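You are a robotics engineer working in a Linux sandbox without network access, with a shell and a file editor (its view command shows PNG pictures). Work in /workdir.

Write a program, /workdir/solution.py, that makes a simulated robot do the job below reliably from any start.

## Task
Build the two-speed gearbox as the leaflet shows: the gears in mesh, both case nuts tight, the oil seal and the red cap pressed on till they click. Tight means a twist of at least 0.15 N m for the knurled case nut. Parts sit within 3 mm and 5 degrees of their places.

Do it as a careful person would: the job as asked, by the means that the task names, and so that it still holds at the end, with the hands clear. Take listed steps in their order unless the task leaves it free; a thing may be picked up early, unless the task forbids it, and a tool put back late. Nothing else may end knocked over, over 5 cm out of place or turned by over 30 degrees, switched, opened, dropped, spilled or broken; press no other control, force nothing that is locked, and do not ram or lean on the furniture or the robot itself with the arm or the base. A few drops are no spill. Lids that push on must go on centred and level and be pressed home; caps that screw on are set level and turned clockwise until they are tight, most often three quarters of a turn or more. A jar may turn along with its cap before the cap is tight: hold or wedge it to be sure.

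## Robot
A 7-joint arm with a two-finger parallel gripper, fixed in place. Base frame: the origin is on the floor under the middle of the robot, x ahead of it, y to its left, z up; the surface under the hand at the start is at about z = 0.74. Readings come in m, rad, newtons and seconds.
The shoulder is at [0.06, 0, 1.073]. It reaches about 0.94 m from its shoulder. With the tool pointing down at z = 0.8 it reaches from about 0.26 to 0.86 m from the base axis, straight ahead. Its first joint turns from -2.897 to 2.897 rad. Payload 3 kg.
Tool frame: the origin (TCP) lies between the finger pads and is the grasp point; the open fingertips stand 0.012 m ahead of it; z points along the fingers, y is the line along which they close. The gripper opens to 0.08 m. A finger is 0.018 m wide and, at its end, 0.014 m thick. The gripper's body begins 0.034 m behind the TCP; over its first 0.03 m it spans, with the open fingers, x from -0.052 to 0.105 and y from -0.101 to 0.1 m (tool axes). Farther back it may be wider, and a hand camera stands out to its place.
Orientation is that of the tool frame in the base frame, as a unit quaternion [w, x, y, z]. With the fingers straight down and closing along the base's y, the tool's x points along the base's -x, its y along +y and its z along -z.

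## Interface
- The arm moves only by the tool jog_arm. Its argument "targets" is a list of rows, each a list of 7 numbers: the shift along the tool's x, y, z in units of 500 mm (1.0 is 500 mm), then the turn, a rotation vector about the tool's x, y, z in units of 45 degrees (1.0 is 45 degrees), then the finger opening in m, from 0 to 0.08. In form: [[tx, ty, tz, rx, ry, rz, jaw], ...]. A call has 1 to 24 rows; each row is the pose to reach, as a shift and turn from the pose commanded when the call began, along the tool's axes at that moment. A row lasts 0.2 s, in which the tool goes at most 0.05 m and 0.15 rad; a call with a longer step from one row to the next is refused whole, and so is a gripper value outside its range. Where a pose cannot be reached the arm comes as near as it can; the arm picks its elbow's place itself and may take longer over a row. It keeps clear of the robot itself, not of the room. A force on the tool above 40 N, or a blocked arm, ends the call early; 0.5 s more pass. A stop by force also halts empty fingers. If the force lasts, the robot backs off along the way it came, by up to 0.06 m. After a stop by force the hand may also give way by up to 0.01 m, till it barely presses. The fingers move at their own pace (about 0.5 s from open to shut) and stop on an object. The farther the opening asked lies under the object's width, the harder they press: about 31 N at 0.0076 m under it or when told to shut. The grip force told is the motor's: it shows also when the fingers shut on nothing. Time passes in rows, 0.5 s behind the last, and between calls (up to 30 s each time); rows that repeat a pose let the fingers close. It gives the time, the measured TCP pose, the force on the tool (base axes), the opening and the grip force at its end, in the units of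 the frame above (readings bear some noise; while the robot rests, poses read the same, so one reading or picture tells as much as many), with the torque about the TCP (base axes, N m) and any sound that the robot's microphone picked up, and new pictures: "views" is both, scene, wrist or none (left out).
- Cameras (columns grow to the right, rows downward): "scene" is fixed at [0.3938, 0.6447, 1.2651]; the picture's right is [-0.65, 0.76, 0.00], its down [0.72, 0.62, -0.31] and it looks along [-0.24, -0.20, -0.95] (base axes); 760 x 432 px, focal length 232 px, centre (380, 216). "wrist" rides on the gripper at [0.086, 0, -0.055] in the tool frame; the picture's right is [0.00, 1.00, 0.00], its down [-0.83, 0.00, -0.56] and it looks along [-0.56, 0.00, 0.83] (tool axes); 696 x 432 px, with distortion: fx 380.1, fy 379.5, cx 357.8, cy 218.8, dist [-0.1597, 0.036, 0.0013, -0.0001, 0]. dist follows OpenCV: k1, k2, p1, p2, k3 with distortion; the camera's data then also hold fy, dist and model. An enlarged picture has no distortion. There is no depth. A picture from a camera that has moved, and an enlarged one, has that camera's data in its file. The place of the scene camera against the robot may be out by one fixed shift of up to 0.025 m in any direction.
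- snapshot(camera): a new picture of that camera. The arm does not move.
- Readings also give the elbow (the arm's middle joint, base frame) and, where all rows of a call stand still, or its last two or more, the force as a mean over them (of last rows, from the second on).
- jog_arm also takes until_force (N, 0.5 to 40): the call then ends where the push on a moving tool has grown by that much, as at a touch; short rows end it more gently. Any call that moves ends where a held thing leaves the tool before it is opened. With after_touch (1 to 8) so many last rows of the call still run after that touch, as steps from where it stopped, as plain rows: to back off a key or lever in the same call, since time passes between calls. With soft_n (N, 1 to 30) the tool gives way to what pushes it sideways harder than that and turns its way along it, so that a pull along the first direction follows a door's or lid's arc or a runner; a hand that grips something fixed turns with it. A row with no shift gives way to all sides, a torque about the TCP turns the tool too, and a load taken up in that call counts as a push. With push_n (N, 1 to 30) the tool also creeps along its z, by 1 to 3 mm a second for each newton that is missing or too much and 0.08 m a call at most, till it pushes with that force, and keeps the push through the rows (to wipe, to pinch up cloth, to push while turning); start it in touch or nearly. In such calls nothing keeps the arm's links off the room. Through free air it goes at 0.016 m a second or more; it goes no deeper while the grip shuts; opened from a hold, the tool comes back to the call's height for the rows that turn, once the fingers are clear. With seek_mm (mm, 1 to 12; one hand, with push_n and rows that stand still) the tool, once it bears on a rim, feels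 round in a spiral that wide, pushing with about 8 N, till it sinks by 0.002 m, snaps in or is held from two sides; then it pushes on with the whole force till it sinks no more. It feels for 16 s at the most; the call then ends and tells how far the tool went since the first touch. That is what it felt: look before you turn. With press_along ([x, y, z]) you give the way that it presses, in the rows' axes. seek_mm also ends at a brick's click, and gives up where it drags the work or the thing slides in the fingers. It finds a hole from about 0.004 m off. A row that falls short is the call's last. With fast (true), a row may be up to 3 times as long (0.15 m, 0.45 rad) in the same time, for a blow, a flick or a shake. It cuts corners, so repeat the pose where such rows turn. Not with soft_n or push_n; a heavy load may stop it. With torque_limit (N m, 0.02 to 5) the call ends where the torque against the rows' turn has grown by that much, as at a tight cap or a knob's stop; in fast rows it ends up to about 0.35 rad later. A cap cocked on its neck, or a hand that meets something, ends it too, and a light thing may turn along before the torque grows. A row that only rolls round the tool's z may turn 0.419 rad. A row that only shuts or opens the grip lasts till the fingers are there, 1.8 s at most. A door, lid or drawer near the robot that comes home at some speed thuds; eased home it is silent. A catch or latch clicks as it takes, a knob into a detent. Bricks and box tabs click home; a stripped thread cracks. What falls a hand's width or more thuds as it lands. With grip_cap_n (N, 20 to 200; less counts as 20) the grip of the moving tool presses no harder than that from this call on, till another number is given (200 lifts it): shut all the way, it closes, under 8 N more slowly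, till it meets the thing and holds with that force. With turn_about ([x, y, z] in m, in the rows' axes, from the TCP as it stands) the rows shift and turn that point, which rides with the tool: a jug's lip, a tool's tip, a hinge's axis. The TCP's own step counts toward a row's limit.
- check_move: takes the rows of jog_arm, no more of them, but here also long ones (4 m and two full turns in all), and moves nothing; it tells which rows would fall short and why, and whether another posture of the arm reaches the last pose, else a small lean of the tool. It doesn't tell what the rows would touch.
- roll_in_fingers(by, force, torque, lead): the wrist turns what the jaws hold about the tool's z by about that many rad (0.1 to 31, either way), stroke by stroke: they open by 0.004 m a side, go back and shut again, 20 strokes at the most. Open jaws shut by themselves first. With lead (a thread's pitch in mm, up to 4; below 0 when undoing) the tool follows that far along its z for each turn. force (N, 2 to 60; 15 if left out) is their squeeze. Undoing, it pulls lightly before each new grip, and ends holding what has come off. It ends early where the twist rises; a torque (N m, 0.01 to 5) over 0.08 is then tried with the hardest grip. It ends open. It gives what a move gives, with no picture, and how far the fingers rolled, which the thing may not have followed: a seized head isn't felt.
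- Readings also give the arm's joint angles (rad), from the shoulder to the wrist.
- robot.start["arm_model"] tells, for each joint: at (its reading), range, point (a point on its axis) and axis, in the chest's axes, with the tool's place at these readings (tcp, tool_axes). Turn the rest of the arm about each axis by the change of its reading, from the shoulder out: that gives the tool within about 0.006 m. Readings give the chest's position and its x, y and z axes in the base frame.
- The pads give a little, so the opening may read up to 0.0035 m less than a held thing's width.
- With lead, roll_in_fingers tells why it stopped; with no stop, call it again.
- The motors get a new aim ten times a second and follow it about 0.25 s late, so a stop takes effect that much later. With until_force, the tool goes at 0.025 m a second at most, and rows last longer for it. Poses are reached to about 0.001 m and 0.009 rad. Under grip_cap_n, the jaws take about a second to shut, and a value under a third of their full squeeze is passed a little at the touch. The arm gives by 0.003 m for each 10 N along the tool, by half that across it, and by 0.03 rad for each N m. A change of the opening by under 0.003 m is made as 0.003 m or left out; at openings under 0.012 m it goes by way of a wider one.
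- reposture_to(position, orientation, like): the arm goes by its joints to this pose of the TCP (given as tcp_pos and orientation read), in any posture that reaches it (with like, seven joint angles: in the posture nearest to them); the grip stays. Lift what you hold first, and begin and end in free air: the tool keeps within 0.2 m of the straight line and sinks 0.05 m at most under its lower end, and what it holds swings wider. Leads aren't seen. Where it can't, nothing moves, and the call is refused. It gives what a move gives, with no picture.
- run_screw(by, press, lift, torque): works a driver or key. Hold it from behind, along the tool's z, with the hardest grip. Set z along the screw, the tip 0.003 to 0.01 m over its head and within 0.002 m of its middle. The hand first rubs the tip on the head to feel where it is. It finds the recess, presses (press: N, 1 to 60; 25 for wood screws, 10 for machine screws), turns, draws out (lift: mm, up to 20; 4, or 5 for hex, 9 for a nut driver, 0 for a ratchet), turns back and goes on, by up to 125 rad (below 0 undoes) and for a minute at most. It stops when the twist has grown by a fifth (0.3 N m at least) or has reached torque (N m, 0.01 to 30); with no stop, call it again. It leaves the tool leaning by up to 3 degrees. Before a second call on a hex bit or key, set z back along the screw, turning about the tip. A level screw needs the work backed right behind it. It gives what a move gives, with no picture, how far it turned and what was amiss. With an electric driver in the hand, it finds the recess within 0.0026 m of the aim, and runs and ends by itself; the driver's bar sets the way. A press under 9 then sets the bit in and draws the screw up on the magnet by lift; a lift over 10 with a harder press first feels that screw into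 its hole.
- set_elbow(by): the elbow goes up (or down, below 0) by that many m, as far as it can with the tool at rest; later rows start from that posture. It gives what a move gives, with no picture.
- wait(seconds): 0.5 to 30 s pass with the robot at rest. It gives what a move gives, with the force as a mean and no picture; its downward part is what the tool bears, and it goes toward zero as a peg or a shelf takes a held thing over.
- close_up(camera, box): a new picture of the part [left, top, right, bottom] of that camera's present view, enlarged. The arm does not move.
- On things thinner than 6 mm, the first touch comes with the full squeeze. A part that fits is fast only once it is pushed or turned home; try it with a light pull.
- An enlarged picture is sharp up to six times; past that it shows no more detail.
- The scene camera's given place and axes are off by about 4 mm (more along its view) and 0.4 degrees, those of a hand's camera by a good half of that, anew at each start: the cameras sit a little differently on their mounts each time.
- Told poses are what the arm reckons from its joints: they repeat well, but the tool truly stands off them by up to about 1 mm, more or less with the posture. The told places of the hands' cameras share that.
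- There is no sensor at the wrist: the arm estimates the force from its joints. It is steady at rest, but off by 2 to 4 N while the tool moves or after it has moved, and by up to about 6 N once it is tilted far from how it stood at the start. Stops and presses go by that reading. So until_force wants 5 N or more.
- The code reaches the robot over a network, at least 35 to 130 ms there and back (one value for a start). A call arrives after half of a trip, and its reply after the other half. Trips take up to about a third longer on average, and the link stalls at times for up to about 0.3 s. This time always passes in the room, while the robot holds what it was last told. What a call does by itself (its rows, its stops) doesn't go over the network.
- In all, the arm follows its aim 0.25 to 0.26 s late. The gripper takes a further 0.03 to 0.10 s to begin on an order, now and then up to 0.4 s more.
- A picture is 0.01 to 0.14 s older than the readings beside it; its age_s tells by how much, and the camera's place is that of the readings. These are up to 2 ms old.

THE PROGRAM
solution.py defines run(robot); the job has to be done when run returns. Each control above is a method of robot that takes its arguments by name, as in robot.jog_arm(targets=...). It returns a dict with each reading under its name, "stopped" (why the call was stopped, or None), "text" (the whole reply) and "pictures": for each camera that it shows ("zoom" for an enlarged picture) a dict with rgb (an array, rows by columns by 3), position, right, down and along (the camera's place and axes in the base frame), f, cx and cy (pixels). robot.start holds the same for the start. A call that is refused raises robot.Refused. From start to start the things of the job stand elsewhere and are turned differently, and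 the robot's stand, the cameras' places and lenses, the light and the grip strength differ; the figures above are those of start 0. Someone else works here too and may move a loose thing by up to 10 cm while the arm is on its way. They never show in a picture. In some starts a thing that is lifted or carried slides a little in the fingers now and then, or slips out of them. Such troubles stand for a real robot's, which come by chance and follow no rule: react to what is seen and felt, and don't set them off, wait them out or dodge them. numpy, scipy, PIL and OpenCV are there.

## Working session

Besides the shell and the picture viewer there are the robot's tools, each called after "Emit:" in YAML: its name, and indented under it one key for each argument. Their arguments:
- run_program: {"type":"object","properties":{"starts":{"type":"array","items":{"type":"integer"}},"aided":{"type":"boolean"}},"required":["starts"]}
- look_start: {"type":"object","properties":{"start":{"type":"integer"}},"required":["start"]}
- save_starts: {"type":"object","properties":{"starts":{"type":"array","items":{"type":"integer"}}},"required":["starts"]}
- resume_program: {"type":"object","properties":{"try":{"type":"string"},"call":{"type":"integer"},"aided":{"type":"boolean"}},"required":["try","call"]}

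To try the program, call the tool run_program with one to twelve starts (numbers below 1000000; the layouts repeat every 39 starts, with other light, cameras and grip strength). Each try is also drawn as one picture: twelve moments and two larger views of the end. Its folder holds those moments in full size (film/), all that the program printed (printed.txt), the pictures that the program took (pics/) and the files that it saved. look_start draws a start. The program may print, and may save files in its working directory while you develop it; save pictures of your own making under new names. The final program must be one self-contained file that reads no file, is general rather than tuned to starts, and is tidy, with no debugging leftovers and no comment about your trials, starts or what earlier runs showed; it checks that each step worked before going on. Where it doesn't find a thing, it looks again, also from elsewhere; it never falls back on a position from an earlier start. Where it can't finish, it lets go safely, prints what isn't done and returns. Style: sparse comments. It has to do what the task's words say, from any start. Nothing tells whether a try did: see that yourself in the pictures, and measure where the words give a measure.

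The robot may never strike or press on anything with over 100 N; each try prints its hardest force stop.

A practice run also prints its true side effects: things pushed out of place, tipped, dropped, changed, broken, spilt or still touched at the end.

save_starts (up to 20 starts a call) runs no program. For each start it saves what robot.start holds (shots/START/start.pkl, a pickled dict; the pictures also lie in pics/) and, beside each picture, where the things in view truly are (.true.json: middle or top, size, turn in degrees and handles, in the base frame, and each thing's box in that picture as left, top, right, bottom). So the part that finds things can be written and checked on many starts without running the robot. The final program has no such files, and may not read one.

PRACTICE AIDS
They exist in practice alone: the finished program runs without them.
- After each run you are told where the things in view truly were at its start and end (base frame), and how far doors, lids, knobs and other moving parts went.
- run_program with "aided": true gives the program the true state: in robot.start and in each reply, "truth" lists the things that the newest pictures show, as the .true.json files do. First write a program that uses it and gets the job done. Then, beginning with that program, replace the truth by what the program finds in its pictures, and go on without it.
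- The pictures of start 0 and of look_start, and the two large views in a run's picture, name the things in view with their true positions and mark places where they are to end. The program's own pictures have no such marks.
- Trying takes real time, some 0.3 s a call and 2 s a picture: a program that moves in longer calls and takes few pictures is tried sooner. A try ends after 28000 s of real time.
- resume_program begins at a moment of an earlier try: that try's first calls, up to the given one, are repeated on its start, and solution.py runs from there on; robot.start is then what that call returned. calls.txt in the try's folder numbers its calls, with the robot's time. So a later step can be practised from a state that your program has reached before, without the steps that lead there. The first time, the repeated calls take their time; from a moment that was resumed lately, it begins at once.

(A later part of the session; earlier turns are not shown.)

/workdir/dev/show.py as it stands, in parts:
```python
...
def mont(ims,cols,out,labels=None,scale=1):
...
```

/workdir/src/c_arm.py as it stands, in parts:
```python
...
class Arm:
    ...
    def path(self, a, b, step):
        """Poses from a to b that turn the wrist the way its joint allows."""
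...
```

```bash
cd /workdir && ls . src dev runs v | head -120 && cat src/a_geom.py src/b_shape.py
```

```text
.:
dev
pics
runs
shots
solution.py
src
start0
t_truth.py
tools_montage.py
v

dev:
base0.py
case0.pkl
case1.pkl
collect1.py
fitcase.py
fitparts.py
ortho_all.py
rects.py
scene_az.py
shapefit.py
show.py
stitch.py
survey0.pkl
survey1.pkl
vis0.py

runs:
003_start1
004_start0
005_start0
006_start0
007_start0
008_start0
009_start0
009_start1
009_start2
009_start9

src:
a_geom.py
b_shape.py
c_arm.py
d_view.py

v:
leaf.png
m1.png
m2.png
m3.png
m4.png
o1.txt
o2.txt
"""Builds the two-speed gearbox. Lengths are in millimetres; poses are 4x4 matrices in the base frame."""
import itertools

import cv2
import numpy as np
from scipy.spatial.transform import Rotation

PI = np.pi
UP = np.array([0.0, 0.0, 1.0])


# ---------------------------------------------------------------- geometry

def unit(v):
    v = np.asarray(v, float)
    return v / (np.linalg.norm(v, axis=-1, keepdims=True) + 1e-12)


def norm(v):
    return float(np.linalg.norm(v))


def wrap(angle, period=2 * PI):
    return (angle + period / 2) % period - period / 2


def rot(vector):
    return Rotation.from_rotvec(np.array(vector, float)).as_matrix()


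def rotvec(matrix):
    return Rotation.from_matrix(matrix[:3, :3]).as_rotvec()


def pose(position=(0, 0, 0), rotation=None):
    T = np.eye(4)
    T[:3, 3] = position
    if rotation is not None:
        T[:3, :3] = rotation[:3, :3]
    return T


def spin(angle):
    return pose(rotation=rot([0, 0, angle]))


def inv(T):
    return pose(-T[:3, :3].T @ T[:3, 3], T[:3, :3].T)


def apply(T, points):
    return np.asarray(points, float) @ T[:3, :3].T + T[:3, 3]


def shifted(T, by):
    return pose(T[:3, 3] + by, T)


def heading(v):
    return float(np.arctan2(v[1], v[0]))


def direction(angle):
    return np.array([np.cos(angle), np.sin(angle), 0.0])


def between(a, b):
    """The least rotation that takes direction a to direction b."""
    axis = np.cross(unit(a), unit(b))
    return rot(unit(axis) * np.arctan2(norm(axis), unit(a) @ unit(b)))


def angle_between(a, b):
    return float(np.arccos(np.clip(unit(a) @ unit(b), -1, 1)))


def tilt(T):
    return angle_between(T[:3, 2], UP)


def levelled(T):
    return pose(T[:3, 3], between(T[:3, 2], UP) @ T[:3, :3])


# ---------------------------------------------------------------- shapes

class Round:
    """A section whose outline keeps a distance (its size) from a rectangle: a circle, a slot or a rounded box."""

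    def __init__(self, half_x=0.0, half_y=0.0):
        self.half = np.array([half_x, half_y])

    def size_at(self, xy):
        return np.linalg.norm(np.maximum(np.abs(xy) - self.half, 0), axis=-1)

    def outline(self, size):
        quarter = np.linspace(0, PI / 2, 10)
        signs = ((1, 1), (-1, 1), (-1, -1), (1, -1))
        return np.vstack([self.half * s + size * np.c_[np.cos(quarter + k * PI / 2), np.sin(quarter + k * PI / 2)]
                          for k, s in enumerate(signs)])

    def uprights(self, size, eye):
        found = []
        for side in (1, -1):
            centre = np.zeros(2)
            for _ in range(2):
                ray = eye - centre
                normal = direction(heading(ray) + side * np.arccos(min(1.0, size / max(norm(ray), 1e-6))))[:2]
                centre = np.sign(normal) * self.half
            found.append(centre + size * normal)
        return found if self.size_at(eye) > size else []


class Hexagon:
    """Corners on the x axis; the size is half the width across the flats."""
    NORMALS = np.array([direction(PI / 6 + k * PI / 3)[:2] for k in range(3)])

    def size_at(self, xy):
        return np.abs(xy @ self.NORMALS.T).max(-1)

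    def outline(self, size):
        return np.array([direction(k * PI / 3)[:2] * size / np.cos(PI / 6) for k in range(6)])

    def uprights(self, size, eye):
        return self.outline(size)


class Teeth:
    """A tooth on the x axis; flank lists (depth under the tip, half width); the size is the tip's radius."""

    def __init__(self, count, tip, flank):
        self.count = count
        depth, width = np.array(flank, float).T
        self.depth, self.angle = depth, np.arcsin(width / (tip - depth))

    def size_at(self, xy):
        off = np.abs(wrap(np.arctan2(xy[..., 1], xy[..., 0]), 2 * PI / self.count))
        return np.linalg.norm(xy, axis=-1) + np.interp(off, self.angle, self.depth)

    def outline(self, size):
        angles = (np.r_[-self.angle[::-1], self.angle] + np.arange(self.count)[:, None] * 2 * PI / self.count).ravel()
        radii = np.tile(size - np.r_[self.depth[::-1], self.depth], self.count)
        return np.c_[radii * np.cos(angles), radii * np.sin(angles)]

    def uprights(self, size, eye):
        return []


CIRCLE, HEXAGON = Round(), Hexagon()


class Piece:
    """A section swept along z; profile lists (z, size). A hole takes material away."""

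    def __init__(self, section, profile, at=(0, 0), hole=False, drawn=None):
        self.section, self.at, self.hole = section, np.array(at, float), hole
        self.z, self.size = np.array(profile, float).T
        self.drawn = range(len(self.z)) if drawn is None else drawn

    def contains(self, points, margin):
        z = points[..., 2]
        near = (z > self.z[0] + margin) & (z < self.z[-1] - margin)
        size = np.minimum(np.interp(z[near] - margin, self.z, self.size), np.interp(z[near] + margin, self.z, self.size))
        near[near] = self.section.size_at(points[near][:, :2] - self.at) < size - margin
        return near


class Shape:
    """A rigid thing made of pieces; it tells which of its edges a camera sees."""

    def __init__(self, pieces, spacing):
        self.pieces, self.spacing = pieces, spacing
        rings = [self.sample(np.c_[o, np.full(len(o), p.z[k])]) for p in pieces for k in p.drawn
                 for o in [p.section.outline(p.size[k]) + p.at]]
        points, tangents = (np.vstack(x) for x in zip(*rings))
        on_surface = ~self.solid(points, 0.15) & self.solid(points, -0.15)
        self.points, self.tangents = points[on_surface], tangents[on_surface]
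        self.span = norm(self.points.max(0) - self.points.min(0))

    def sample(self, loop):
        steps = np.roll(loop, -1, 0) - loop
        ends = np.cumsum(np.linalg.norm(steps, axis=1))
        count = max(12, int(ends[-1] / self.spacing))
        along = (np.arange(count) + 0.5) * ends[-1] / count
        k = np.searchsorted(ends, along)
        tangents = unit(steps[k])
        return loop[k] + steps[k] - tangents * (ends[k] - along)[:, None], tangents

    def solid(self, points, margin=0.0):
        inside = np.zeros(points.shape[:-1], bool)
        for p in self.pieces:
            if p.hole:
                inside &= ~p.contains(points, -margin)
            else:
                inside |= p.contains(points, margin)
        return inside

    def hides(self, points, eye, reach=None):
        steps = np.cumsum(np.linspace(0.5, (reach or self.span) / 14, 28))
        return self.solid(points[:, None] + unit(eye - points)[:, None] * steps[:, None], 0.12).any(1)

    def edges(self, eye, every=1):
        """Visible edge points and their tangents; eye is in the shape's frame."""
        points, tangents = [self.points], [self.tangents]
        for p in self.pieces:
            for k in np.flatnonzero((np.diff(p.z) > 2.5) & (np.abs(np.diff(p.size)) < 0.01)):
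                z = np.arange(p.z[k] + 0.8, p.z[k + 1] - 0.5, self.spacing)
                for xy in [] if p.hole else p.section.uprights(p.size[k], eye[:2] - p.at):
                    points.append(np.c_[np.tile(xy + p.at, (len(z), 1)), z])
                    tangents.append(np.tile(UP, (len(z), 1)))
        points, tangents = np.vstack(points)[::every], np.vstack(tangents)[::every]
        seen = ~self.hides(points, eye) & (np.abs(np.sum(unit(eye - points) * tangents, 1)) < 0.97)
        return points[seen], tangents[seen]
```

```bash
cd /workdir && cat src/c_arm.py src/d_view.py dev/collect1.py dev/rects.py dev/show.py
```

```text
# ---------------------------------------------------------------- the arm

SHOULDER = np.array([60.0, 0.0, 1073.0])
TIP = 12.0
CAMERA_TILT = np.arctan2(0.5627, 0.8267)
CAMERA = pose([85.8, 0, -55.0], np.c_[[0, 1, 0], [-np.cos(CAMERA_TILT), 0, -np.sin(CAMERA_TILT)],
                                      [-np.sin(CAMERA_TILT), 0, np.cos(CAMERA_TILT)]])
FLIP = pose(rotation=np.diag([1.0, -1.0, -1.0]))
ROLL_RANGE = (-3.45, 1.88)


def azimuth(point):
    return heading(np.asarray(point) - SHOULDER)


def hand(position, yaw, pitch=0.0):
    """Tool pose with the fingers down and the camera toward yaw; pitch lifts the camera's side."""
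    return pose(position, (spin(yaw) @ FLIP)[:3, :3] @ rot([0, pitch, 0]))


def lean_and_yaw(T):
    lean = between(-UP, T[:3, 2])
    return rotvec(lean), heading(lean.T @ T[:3, 0])


def wrist_centre(T):
    flange = T[:3, 3] - 207 * T[:3, 2]
    return flange - 88 * unit(between(-UP, T[:3, 2]) @ direction(azimuth(flange)))


def wrist_roll(T):
    """About what the last joint reads at this tool pose."""
    middle = np.mean(ROLL_RANGE)
    return middle + wrap(azimuth(wrist_centre(T)) - lean_and_yaw(T)[1] + PI - middle)


def reachable(T, stretch=706.0):
    return (290 < norm(wrist_centre(T) - SHOULDER) < stretch and ROLL_RANGE[0] < wrist_roll(T) < ROLL_RANGE[1])


def aimed_at(point, distance, yaw, slant):
    """Tool pose whose camera, on the side yaw and slant from the vertical, looks at point."""
    T = hand((0, 0, 0), yaw, CAMERA_TILT - slant)
    camera = T @ CAMERA
    return shifted(T, point - camera[:3, 2] * distance - camera[:3, 3])


class Arm:
    """Moves the tool to poses in the base frame, keeping track of the commanded pose."""

    def __init__(self, robot):
        self.robot, self.reply = robot, robot.start
        self.aim, self.jaw = self.tool, 80.0
        self.heard = ""

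    @property
    def tool(self):
        w, x, y, z = self.reply["orientation"]
        return pose(1000 * np.array(self.reply["tcp_pos"]), Rotation.from_quat([x, y, z, w]).as_matrix())

    @property
    def width(self):
        return 1000 * self.reply["grip_width"]

    def rows(self, poses, jaws):
        steps = [inv(self.aim) @ T for T in poses]
        return [[*map(float, s[:3, 3] / 500), *map(float, rotvec(s) / (PI / 4)), float(np.clip(jaw / 1000, 0, 0.08))]
                for s, jaw in zip(steps, jaws)]

    def note(self, reply):
        self.reply = reply
        self.heard += " ".join(line for line in reply["text"].splitlines() if "sound" in line or "heard" in line)

    def send(self, poses, pressing=False, **options):
        """One call through the poses; tells whether it ran to its end."""
        begin = self.aim
        self.note(self.robot.jog_arm(targets=self.rows(poses, [self.jaw] * len(poses)), **options))
        here = self.tool
        if "on the row's line" in self.reply["text"]:
            line = [begin] + list(poses)
            fine = [self.blend(a, b, f) for a, b in zip(line, line[1:]) for f in np.linspace(0, 1, 21)]
            self.aim = min(fine, key=lambda T: norm(T[:3, 3] - here[:3, 3]) + 30 * norm(rotvec(inv(T) @ here)))
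        elif self.reply["stopped"] or "out of reach" in self.reply["text"] or "push_n" in options:
            self.aim = here
        else:
            self.aim = poses[-1]
            if not pressing:
                self.catch_up()
        return not self.reply["stopped"] and "out of reach" not in self.reply["text"]

    def catch_up(self):
        """A lag beyond the arm's own slack means that the commanded pose is misjudged."""
        here = self.tool
        shift, turn = here[:3, 3] - self.aim[:3, 3], rotvec(here @ inv(self.aim))
        shift *= max(0.0, 1 - 1.0 / (norm(shift) + 1e-9))
        turn *= max(0.0, 1 - 0.010 / (norm(turn) + 1e-9))
        self.aim = pose(self.aim[:3, 3] + shift, rot(turn) @ self.aim[:3, :3])

    @staticmethod
    def blend(a, b, f):
        return pose(a[:3, 3] + f * (b[:3, 3] - a[:3, 3]), a[:3, :3] @ rot(f * rotvec(inv(a) @ b)))

    def path(self, a, b, step):
        """Poses from a to b that turn the wrist the way its joint allows."""
        (lean_a, yaw_a), (lean_b, yaw_b) = lean_and_yaw(a), lean_and_yaw(b)
        turn = wrap(azimuth(wrist_centre(b)) - azimuth(wrist_centre(a))) - wrist_roll(b) + wrist_roll(a)
        turn += wrap(yaw_b - yaw_a - turn)
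        if abs(wrap(turn)) < 0.15 and norm(b[:3, 3] - a[:3, 3]) < 50:
            turn = wrap(turn)
        count = max(1, int(np.ceil(max(norm(b[:3, 3] - a[:3, 3]) / step,
                                       (np.hypot(turn, norm(lean_b - lean_a)) + 0.3 * abs(turn) * max(norm(lean_a), norm(lean_b))) / 0.14))))
        return [pose(a[:3, 3] + f * (b[:3, 3] - a[:3, 3]),
                     rot(lean_a + f * (lean_b - lean_a)) @ hand((0, 0, 0), yaw_a + f * turn)[:3, :3])
                for f in np.arange(1, count + 1) / count]

    def move(self, *stations, step=48.0, rest=1, **options):
        """Goes through the stations in straight lines; tells whether it got to the last."""
        poses, last = [], self.aim
        for station in stations:
            poses += self.path(last, station, step)
            last = station
        poses += [last] * rest
        while poses:
            count = min(len(poses), 24)
            count = next((k for k in range(count) if norm(rotvec(inv(self.aim) @ poses[k])) > 2.9), count)
            if not self.send(poses[:count], **options):
                return False
            poses = poses[count:]
            if poses:
                poses = self.path(self.aim, poses[0], 49.0) + poses[1:]
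        return True

    def grip(self, opening, **options):
        self.jaw = opening
        self.send([self.aim], pressing=True, **options)


# ---------------------------------------------------------------- seeing

class View:
    """An undistorted picture. mount corrects the told place of the camera on the hand."""
    mount = np.eye(4)

    def __init__(self, picture, tool=None, opening=80.0):
        self.rgb, self.opening = picture["rgb"], opening
        self.f, self.centre = float(picture["f"]), np.array([picture["cx"], picture["cy"]]) - 0.5
        axes = Rotation.from_matrix(np.c_[picture["right"], picture["down"], picture["along"]]).as_matrix()
        self.tool = None if tool is None else pose(tool[:3, 3], axes @ CAMERA[:3, :3].T)
        self.told = pose(1000 * np.asarray(picture["position"]), axes) if tool is None else self.tool @ CAMERA
        self.size = np.array(self.rgb.shape[1::-1])
        self.log = np.log(self.rgb.astype(np.float32) + 14)
        self.tensors = {}

    @property
    def camera(self):
        return self.told if self.tool is None else self.told @ View.mount

    @property
    def eye(self):
        return self.camera[:3, 3]

    def project(self, points):
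        p = apply(inv(self.camera), points)
        return p[..., :2] / np.maximum(p[..., 2:], 1.0) * self.f + self.centre

    def onto(self, pixels, height):
        """Where the rays through the pixels meet a level plane."""
        pixels = np.asarray(pixels, float)
        rays = np.concatenate([(pixels - self.centre) / self.f, np.ones_like(pixels[..., :1])], -1) @ self.camera[:3, :3].T
        return self.eye + rays * (height - self.eye[2]) / np.minimum(rays[..., 2:], -0.05)

    def scale(self, point):
        """Pixels to a millimetre."""
        return self.f / max(20.0, apply(inv(self.camera), point)[2])

    def shows(self, points, margin=3):
        """Which points are in the picture and not behind a finger."""
        pixels = self.project(points)
        shown = ((pixels > margin) & (pixels < self.size - 1 - margin)).all(-1)
        if self.tool is None:
            return shown
        eye = apply(inv(self.tool), self.eye)
        rays = apply(inv(self.tool), points) - eye
        rays[np.abs(rays) < 1e-6] = 1e-6
        for side in (1, -1):
            for near, far, back, front in ((0.3, 15.5, -9.0, TIP + 0.5), (9.0, 40.0, -45.0, -4.0)):
                a = (np.array([-10, side * (self.opening / 2 + near), back]) - eye) / rays
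                b = (np.array([10, side * (self.opening / 2 + far), front]) - eye) / rays
                enter, leave = np.minimum(a, b).max(-1), np.maximum(a, b).min(-1)
                shown &= (enter > leave) | (enter > 1)
        return shown

    def sample(self, image, pixels):
        pixels = np.asarray(pixels, np.float32)
        flat = pixels.reshape(-1, 1, 2) if pixels.ndim < 3 else pixels
        values = cv2.remap(image, flat[..., 0], flat[..., 1], cv2.INTER_LINEAR, borderMode=cv2.BORDER_REPLICATE)
        return values.reshape(pixels.shape[:-1] + image.shape[2:])

    def tensor(self, blur):
        if blur not in self.tensors:
            smooth = cv2.GaussianBlur(self.log, (0, 0), blur)
            gx, gy = (cv2.Sobel(smooth, -1, *order) * (blur / 8) for order in ((1, 0), (0, 1)))
            self.tensors[blur] = np.dstack([(gx * gx).sum(2), (gx * gy).sum(2), (gy * gy).sum(2)])
        return self.tensors[blur]

    def normals(self, points, tangents):
        along = unit(self.project(points + 0.1 * tangents) - self.project(points))
        return np.c_[-along[:, 1], along[:, 0]]

    def match(self, points, tangents, reach):
        """For each model edge point: its normal, the way to the likeliest edge along it, and that edge's strength."""
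        n = self.normals(points, tangents)
        blur = 0.9 if reach < 6 else 1.4 if reach < 14 else 2.5
        step = 0.6 * blur
        ways = np.arange(-int(reach / step) - 1, int(reach / step) + 2) * step
        J = self.sample(self.tensor(blur), self.project(points)[:, None] + n[:, None] * ways[:, None])
        across = J[..., 0] * n[:, :1] ** 2 + 2 * J[..., 1] * n[:, :1] * n[:, 1:] + J[..., 2] * n[:, 1:] ** 2
        edge = np.sqrt(np.maximum(3 * across - 2 * (J[..., 0] + J[..., 2]), 0))
        a, b, c = edge[:, :-2], edge[:, 1:-1], edge[:, 2:]
        strength = b * b / (b * b + 0.025 ** 2) * ((b >= a) & (b > c))
        best = np.arange(len(n)), np.argmax(strength * np.exp(-2 * (ways[1:-1] / reach) ** 2), 1)
        finer = np.clip(0.5 * (a - c)[best] / np.minimum((a - 2 * b + c)[best], -1e-9), -0.5, 0.5)
        return n, ways[1:-1][best[1]] + step * finer, strength[best]


import pickle,json
def run(robot):
    arm=Arm(robot);log=[]
    key=str(list(robot.start['tcp_pos'])[:2]);rect=min(RECTS,key=lambda r:norm(np.array(r[0])-robot.start['tcp_pos'][:2]))
    _,case,cen,ax,half=rect;case=np.array(case);cen=np.array(cen);ax=np.array(ax)
    def snap(name,box):
        r=robot.close_up(camera='wrist',box=box)
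        log.append(dict(name=name,pic=r['pictures']['zoom'],tool=arm.tool,keys=list(r.keys()),joints=arm.reply['joint angles'],pred=wrist_roll(arm.tool)))
    def view(point,dist,slant):
        now=wrist_roll(arm.aim)
        opts=[(abs(s-slant)*3+abs(wrist_roll(T)-now)*.3,k,T) for k,(y,s) in enumerate(itertools.product(np.arange(0,2*PI,PI/12),np.arange(0,.9,.1))) for T in [aimed_at(point,dist,y,s)] if reachable(T,690)]
        return min(opts)[2]
    v=View(robot.start['pictures']['scene'])
    g=np.arange(-1100,1100,8.);X,Y=np.meshgrid(g,g);uv=v.project(np.dstack([X,Y,X*0+740])).astype('f')
    im=np.log(cv2.remap(v.rgb,uv[...,0],uv[...,1],cv2.INTER_LINEAR)+8.)
    m=((im[...,1]-im[...,0]>.17)&(im[...,1]-im[...,2]>.08))
    az=azimuth([np.median(X[m]),np.median(Y[m]),0])
    for d in(.35,-.35):
        p=SHOULDER+direction(az+d)*450;p[2]=1200
        arm.move(hand(p,az+d+PI,.22));snap('over',[0,0,696,432])
    c=np.r_[case[:2],785]
    for y,s,d in((0,.25,260),(-1.3,.7,230),(1.4,.7,300),(3,.5,240)):
        T=aimed_at(c,d,azimuth(c)+PI+y,s)
        if not reachable(T): T=view(c,d,s)
        arm.move(T);h=int(380*85/d);w=int(h*696/432);snap('case',[358-w,219-h,358+w,219+h])
    ay=np.array([-ax[1],ax[0]])
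    for j,yy in enumerate((-.62,0,.62)):
        for xx in (-.75,-.25,.25,.75)[::1 if j%2==0 else -1]:
            p=np.r_[cen+ax*xx*half[0]+ay*yy*half[1],745]
            arm.move(view(p,390,0));snap('tile',[358-185,210-115,358+185,210+115])
    print(log[0]['keys'],[(round(l['joints'][6],2),round(l['pred'],2)) for l in log])
    print(robot.check_move(targets=[[0,0,0.3,0,0,0,0.08],[1.5,0,0,0,0,0,0.08]]))
    pickle.dump(log,open('survey.pkl','wb'))
RECTS=[([0.0415, 0.5546], [149.0, 580.0], [160.0, 554.0], [1.0, -0.0], [448.0, 194.0]), ([0.4162, 0.2491], [447.0, 368.0], [478.0, 390.0], [0.707, -0.707], [465.0, 208.0]), ([0.4163, 0.1361], [571.0, 284.0], [566.0, 248.0], [-0.707, 0.707], [454.0, 194.0]), ([0.0337, 0.3871], [169.0, 594.0], [172.0, 506.0], [1.0, -0.0], [451.0, 180.0]), ([0.3289, 0.3644], [602.0, 250.0], [568.0, 207.0], [-0.707, 0.707], [473.0, 192.0]), ([0.1376, 0.5232], [569.0, 405.0], [526.0, 411.0], [-0.707, 0.707], [478.0, 189.0]), ([0.4872, 0.0554], [566.0, -165.0], [526.0, -152.0], [0.0, -1.0], [459.0, 189.0]), ([0.4788, -0.1915], [478.0, -106.0], [514.0, -126.0], [0.0, -1.0], [438.0, 204.0]), ([0.3451, -0.2926], [555.0, -253.0], [512.0, -245.0], [0.0, -1.0], [446.0, 206.0]), ([0.4065, 0.3849], [211.0, 634.0], [215.0, 564.0], [1.0, -0.0], [437.0, 208.0]), ([0.4834, -0.0655], [521.0, 224.0], [564.0, 256.0], [0.707, -0.707], [443.0, 191.0]), ([0.4388, 0.1504], [549.0, 403.0], [499.0, 364.0], [-0.707, 0.707], [464.0, 205.0]), ([0.4542, 0.1715], [264.0, 626.0], [268.0, 564.0], [1.0, -0.0], [453.0, 198.0]), ([0.3988, 0.0961], [542.0, 328.0], [505.0, 286.0], [-0.707, 0.707], [448.0, 202.0]), ([0.3599, 0.4284], [623.0, 343.0], [607.0, 259.0], [-0.707, 0.707], [431.0, 208.0]), ([0.4071, -0.1339], [557.0, -301.0], [515.0, -310.0], [0.0, -1.0], [468.0, 209.0]),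 ([0.3751, -0.3076], [555.0, -203.0], [500.0, -208.0], [0.0, -1.0], [464.0, 185.0]), ([0.4323, 0.22], [536.0, 320.0], [490.0, 266.0], [-0.707, 0.707], [431.0, 212.0]), ([0.2393, -0.3411], [489.0, -213.0], [512.0, -247.0], [0.0, -1.0], [429.0, 206.0]), ([-0.0567, 0.4065], [244.0, 585.0], [252.0, 512.0], [1.0, -0.0], [418.0, 198.0]), ([0.5465, -0.0377], [571.0, 426.0], [545.0, 390.0], [-0.707, 0.707], [469.0, 207.0]), ([0.4453, -0.2338], [502.0, -153.0], [518.0, -169.0], [0.0, -1.0], [430.0, 210.0]), ([0.2272, -0.5037], [585.0, -205.0], [508.0, -206.0], [0.0, -1.0], [462.0, 203.0]), ([0.3683, -0.0759], [571.0, 355.0], [523.0, 332.0], [-0.707, 0.707], [440.0, 198.0]), ([0.3876, 0.3378], [449.0, 517.0], [388.0, 476.0], [-0.707, 0.707], [455.0, 206.0]), ([0.2492, 0.4956], [606.0, 454.0], [558.0, 392.0], [-0.707, 0.707], [435.0, 179.0]), ([0.48, -0.1322], [535.0, 311.0], [548.0, 312.0], [0.707, -0.707], [436.0, 190.0]), ([0.3748, 0.3997], [553.0, 324.0], [568.0, 328.0], [0.707, -0.707], [444.0, 190.0]), ([0.4579, -0.1609], [538.0, -318.0], [530.0, -323.0], [0.0, -1.0], [432.0, 223.0]), ([0.3827, 0.4081], [243.0, 587.0], [252.0, 563.0], [1.0, 0.0], [462.0, 207.0]), ([0.4467, 0.0179], [571.0, -92.0], [500.0, -112.0], [0.0, -1.0], [438.0, 186.0]), ([0.1069, -0.4068], [591.0, -293.0], [516.0, -256.0], [0.0, -1.0], [426.0, 194.0]), ([0.4772, 0.0883], [608.0, -157.0], [644.0, -150.0], [0.0, -1.0], [460.0, 182.0]), ([0.4989, -0.0864], [614.0, 325.0], [596.0, 300.0], [-0.707, 0.707], [465.0, 191.0]), ([0.4189, -0.1386], [549.0, -216.0], [516.0, -231.0], [0.0, -1.0], [423.0, 207.0]), ([0.0195, 0.4396], [205.0, 581.0], [218.0, 563.0], [-1.0, 0.0], [448.0, 204.0]), ([0.3338, -0.2446], [555.0, -103.0], [508.0, -76.0], [0.0, -1.0], [442.0, 203.0]), ([0.3932, 0.3992], [633.0, 335.0], [580.0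, 284.0], [-0.707, 0.707], [445.0, 195.0]), ([0.3977, 0.3312], [561.0, 351.0], [555.0, 308.0], [-0.707, 0.707], [453.0, 203.0])]
import pickle,cv2,numpy as np,sys
def mont(ims,cols,out,labels=None,scale=1):
    ims=[cv2.resize(np.ascontiguousarray(i),None,fx=scale,fy=scale,interpolation=cv2.INTER_AREA if scale<1 else cv2.INTER_CUBIC) if scale!=1 else i for i in ims]
    h=max(i.shape[0] for i in ims);w=max(i.shape[1] for i in ims)
    rows=(len(ims)+cols-1)//cols
    M=np.zeros((rows*h,cols*w,3),np.uint8)
    for k,i in enumerate(ims):
        r,c=divmod(k,cols);M[r*h:r*h+i.shape[0],c*w:c*w+i.shape[1]]=i if i.ndim==3 else i[...,None]
        if labels: cv2.putText(M,str(labels[k]),(c*w+3,r*h+14),0,0.45,(255,255,0),1)
    cv2.imwrite(out,M[...,::-1])
```

```bash
cd /workdir && cat > /tmp/s.py <<'E'
import sys; sys.path.insert(0,'dev')
from show import *
L=pickle.load(open('runs/009_start1/survey.pkl','rb'))
print([ (l['name'],l['pic']['rgb'].shape,round(l['pic']['f'])) for l in L])
mont([l['pic']['rgb'] for l in L[:6]],2,'v/m1.png')
mont([l['pic']['rgb'] for l in L[6:]],3,'v/m2.png',scale=.9)
E
python3 /tmp/s.py; cat dev/fitparts.py | head -80; cat dev/fitcase.py | head -50
```

```text
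[('over', (434, 696, 3), 316), ('over', (434, 696, 3), 316), ('case', (434, 696, 3), 623), ('case', (434, 696, 3), 540), ('case', (434, 696, 3), 733), ('case', (434, 696, 3), 570), ('tile', (434, 696, 3), 674), ('tile', (434, 696, 3), 674), ('tile', (434, 696, 3), 674), ('tile', (434, 696, 3), 674), ('tile', (434, 696, 3), 674), ('tile', (434, 696, 3), 674), ('tile', (434, 696, 3), 674), ('tile', (434, 696, 3), 674), ('tile', (434, 696, 3), 674), ('tile', (434, 696, 3), 674), ('tile', (434, 696, 3), 674), ('tile', (434, 696, 3), 674)]
exec(open('dev/shapefit.py').read())
L=pickle.load(open('dev/survey0.pkl','rb'))
_,C,View.fix=pickle.load(open('dev/case1.pkl','rb'))
def ch(z0,z1,r,c0,c1): return ([(z0,r-c0),(z0+abs(c0),r)] if c0 else [(z0,r)])+([(z1-abs(c1),r),(z1,r-c1)] if c1 else [(z1,r)])
def O(p): return type('o',(),p)
def bear(p):
    g=O(p);return Shape([Piece(CIRCLE,ch(0,g.h,g.r,g.c,g.c)),Piece(CIRCLE,ch(0,g.h,g.b,-g.bc,-g.bc),hole=True),Piece(CIRCLE,[(g.h-.1,g.s1),(g.h,g.s1)],drawn=[1]),Piece(CIRCLE,[(g.h-.1,g.s2),(g.h,g.s2)],drawn=[1])],1)
def ring(p):
    g=O(p);return Shape([Piece(CIRCLE,ch(0,g.h,g.r,g.c,g.c)),Piece(CIRCLE,ch(0,g.h,g.b,-g.bc,-g.bc),hole=True)],1)
def rod(p):
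    g=O(p);return Shape([Piece(CIRCLE,ch(0,g.h,g.r,g.c0,g.c))],.7)
def lay(p):
    g=O(p);return Shape([Piece(CIRCLE,ch(0,g.z1,g.r0,1,0)),Piece(CIRCLE,ch(g.z1,g.z2,g.r1,.4,.4)),Piece(HEXAGON,ch(g.z2,g.z3,g.a,0,g.ac)),Piece(CIRCLE,ch(g.z3,g.h,g.r2,0,g.c))],1)
def main(p):
    g=O(p);return Shape([Piece(CIRCLE,ch(0,g.z1,6,1,0),drawn=[]),Piece(CIRCLE,ch(g.z1,g.z2,g.r1,.4,.4)),Piece(HEXAGON,ch(g.z2,g.z3,g.a,0,g.ac)),Piece(CIRCLE,ch(g.z3,g.z4,g.r2,0,g.c2)),Piece(HEXAGON,ch(g.z4,g.z5,g.a2,0,g.a2c)),Piece(CIRCLE,ch(g.z5,g.h,g.r3,0,g.c))],1)
def gear(n,hexb):
    def f(p):
        g=O(p);return Shape([Piece(Teeth(n,n+2,[(0,g.w0),(g.d1,g.w1),(g.d,g.w2)]),[(0,g.r),(g.h,g.r)]),Piece(HEXAGON if hexb else CIRCLE,ch(0,g.h,g.b,-g.bc,-g.bc),hole=True)],.8)
    return f
def sel(p):
    g=O(p);return Shape([Piece(CIRCLE,ch(0,g.t,g.r,g.c,g.c)),Piece(CIRCLE,[(g.t,g.w),(g.h-g.t,g.w)]),Piece(CIRCLE,ch(g.h-g.t,g.h,g.r,g.c,g.c)),Piece(HEXAGON,ch(0,g.h,g.b,-g.bc,-g.bc),hole=True)],1)
def spr(p):
    g=O(p);return Shape([Piece(Teeth(12,26.5,[(0,g.w0),(g.d1,g.w1),(g.d2,g.w2),(g.d,5.2)]),[(g.z0,g.r),(g.z1,g.r)]),Piece(CIRCLE,ch(0,g.h,g.hub,.5,.5)),Piece(HEXAGON,ch(0,g.h,g.b,-g.bc,-g.bc),hole=True)],.8)
def gas(p):
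    g=O(p);return Shape([Piece(Round(32,20),[(0,g.r),(g.h,g.r)]),Piece(Round(32,20),[(0,g.ri),(g.h,g.ri)],hole=True),*[Piece(CIRCLE,[(0,r),(g.h,r)],at=a,hole=True) for a,r in(((58,0),g.a),((-58,0),g.a),((18,-46),g.b),((-28,46),g.b))]],2)
def cov(p):
    g=O(p);return Shape([Piece(Round(32,20),ch(0,g.h1,g.r,0,g.c)),Piece(Round(g.bx,0),ch(g.h1,g.h,g.br,0,g.bc)),Piece(CIRCLE,ch(g.sz,g.h,g.sr,0,-g.sc),at=(-19.5,0),hole=True),Piece(CIRCLE,ch(25,g.sz,g.hr,0,0),at=(-19.5,0),hole=True),*[Piece(CIRCLE,ch(0,g.h1,g.a,0,-.5),at=(x,0),hole=True) for x in(58,-58)]],1.5)
G=dict(h=9,w0=.35,w1=1.2,w2=1.3,d1=2,d=4.3,bc=.8)
jobs=dict(bear=(bear,dict(h=10,r=16,c=.6,b=6.15,bc=1,s1=9,s2=13.2),16,[-22,628,749],0,'h'),
 dow=(rod,dict(h=22,r=4,c0=.8,c=.8),18,[35,699,749],0,'h'),
 lay=(lay,dict(h=57,z1=9,z2=11,z3=43,r0=6,r1=9,a=7,ac=1,r2=6,c=1.2),20,[29,450,749],-53,'h'),
 main=(main,dict(h=82,z1=9,z2=11,z3=43,r1=9,a=7,ac=1,r2=6,c2=.8,z4=67,z5=75,a2=4.5,a2c=.7,r3=3.8,c=1),14,[-67,530,750],0,'h'),
 spr=(spr,dict(h=8,r=26.5,z0=2,z1=6,hub=12.5,b=4.8,bc=.8,w0=1.4,d1=4,w1=2.4,d2=5.8,w2=3.5,d=6.5),24,[327,634,749],-2,'h'),
 lb=(gear(22,0),dict(G,r=24,b=8.1),26,[329,554,749],-17,'h'),lg=(gear(26,0),dict(G,r=28,b=8.1),28,[348,425,749],56,'h'),
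 pin=(gear(13,1),dict(G,r=15,b=7),30,[494,410,749],-97,'h'),sb=(gear(17,1),dict(G,r=19,b=7),40,[411,688,749],107,'h'),
 sel=(sel,dict(h=12,t=3.5,r=16,c=.5,w=12,b=7,bc=.8),32,[559,418,749],88,'h'),wash=(ring,dict(h=2,r=13,c=.3,b=7.8,bc=.3),34,[492,531,757],0,'h'),
 spc=(ring,dict(h=12,r=11,c=.6,b=8.1,bc=.7),36,[559,616,749],0,'h'),cap=(rod,dict(h=12,r=9,c0=.3,c=1.6),38,[486,677,749],0,''),
 gas=(gas,dict(h=1.5,r=32,ri=20,a=3.7,b=4.7),10,[-184,493,757],0,'h'),cov=(cov,dict(h=47,h1=37,r=32,c=1.2,bx=19.5,br=16,bc=.8,sz=40,sr=11,sc=.8,hr=6.4,a=3.4),12,[-238,644,749],-77,'h'),
 seal=(ring,dict(h=8,r=11,c=.7,b=6,bc=.5),22,[270,625,745],0,'h'))
ims=[]
for k in sys.argv[1:]:
    make,par,i,p,yaw,fx=jobs[k];V=[View(L[j]['pic']) for j in(i,i+1)];T=pose(np.array(p)+[-.6,0,.5],rot([0,0,np.radians(yaw)]))
    if k=='seal':T=pose([271.5,625,746],rot([0,-.55,0]))
    print(k);import io,contextlib
    with contextlib.redirect_stdout(io.StringIO()):
        par,T=shapefit(make,par,T,V,[],reaches=(24,16,12,8),posew=(0,0,0)+((1e9,1e9,1) if k!='seal' else (0,0,1)),perview=300)
    par,T=shapefit(make,par,T,V,[q for q in par if q!=fx],reaches=(12,8,6,4,3,3),posew=(0,0,0)+((1e9,1e9,1) if k!='seal' else (0,0,1)),perview=300)
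    ims+=[draw(v,[(make(par),T)],1)[:,130:-130] for v in V[1:]]
mont(ims,4,'v/m1.png')
exec(open('dev/shapefit.py').read())
L=pickle.load(open('dev/survey0.pkl','rb'))[:10]+pickle.load(open('dev/survey1.pkl','rb'))[8:]
def make(p):
    g=type('o',(),p)
    return Shape([Piece(Round(g.px-g.pr,g.py-g.pr),[(g.pb,g.pr),(g.pz-1,g.pr),(g.pz,g.pr-1)]),
     Piece(Round(g.ox-g.orr,g.oy-g.orr),[(g.bz,g.orr),(g.rz-.5,g.orr),(g.rz,g.orr-.5)]),
     Piece(Round(g.ix-g.ir,g.iy-g.ir),[(g.fz,g.ir),(g.rz-.5,g.ir),(g.rz,g.ir+.5)],hole=True),
     *[Piece(CIRCLE,[(g.fz,g.so),(g.sz-.4,g.so),(g.sz,g.so-.4)],at=(s*g.sx,0)) for s in(1,-1)],
     *[Piece(CIRCLE,[(g.kz,g.si),(g.sz-g.sc,g.si),(g.sz,g.si+g.sc)],at=(s*g.sx,0),hole=True) for s in(1,-1)],
     *[Piece(CIRCLE,[(g.hz,g.hr),(g.rz-.5,g.hr),(g.rz,g.hr+.5)],at=a,hole=True) for a in((g.h1x,g.h1y),(g.h2x,g.h2y))],
     *[Piece(CIRCLE,[(g.rz,g.tr),(g.tz-1,g.tr),(g.tz,g.tr-1)],at=(s*g.tx,0)) for s in(1,-1)],
     Piece(Round(g.lx,g.lh),[(g.pz,.01),(g.pz+.2,.01)],at=(0,g.ly),drawn=[1])],2.0)
par=dict(px=80,py=75,pr=7,pb=4,pz=12.5,ox=64,oy=52,orr=32,bz=27,rz=44,ix=52,iy=40,ir=20,fz=30,so=20,sz=34.3,sx=19.5,kz=30,si=16.4,sc=.9,hr=4.2,hz=34,h1x=18,h1y=-46,h2x=-28,h2y=46,tr=3,tz=95,tx=58,lx=42,lh=6.5,ly=-66)
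_,C,View.fix=pickle.load(open('dev/case0.pkl','rb'))
V=[View(l['pic']) for l in L]
if len(sys.argv)>1:
    for l,v in zip(L,V):
        q=l['r']['orientation'];Tt=pose(np.array(l['r']['tcp_pos'])*1000,Rotation.from_quat([*q[1:],q[0]]).as_matrix())
        v.told[:3,3]=Tt[:3,3]+v.told[:3,:3]@np.array([0,-40.1,-93.9])
par,C=shapefit(make,par,C,V,[],reaches=(16,10,6),posew=(0,0,0,1e9,1e9,0),fixw=[1]*6,perview=100)
par,C=shapefit(make,par,C,V,[k for k in par if k not in('tz',)],reaches=(10,6,4,3,2.5),posew=(0,0,0,1e9,1e9,0),fixw=[1]*6,perview=100)
print(View.fix[:3,3],np.degrees(rotvec(View.fix)))
print(np.array([v.moved for v in V]).T)
mont([draw(V[i],[(make(par),C)])[:,200:-200] for i in range(18,24)],3,'v/m1.png',scale=0.6)
pickle.dump((par,C,View.fix),open('dev/case1.pkl','wb'))
```

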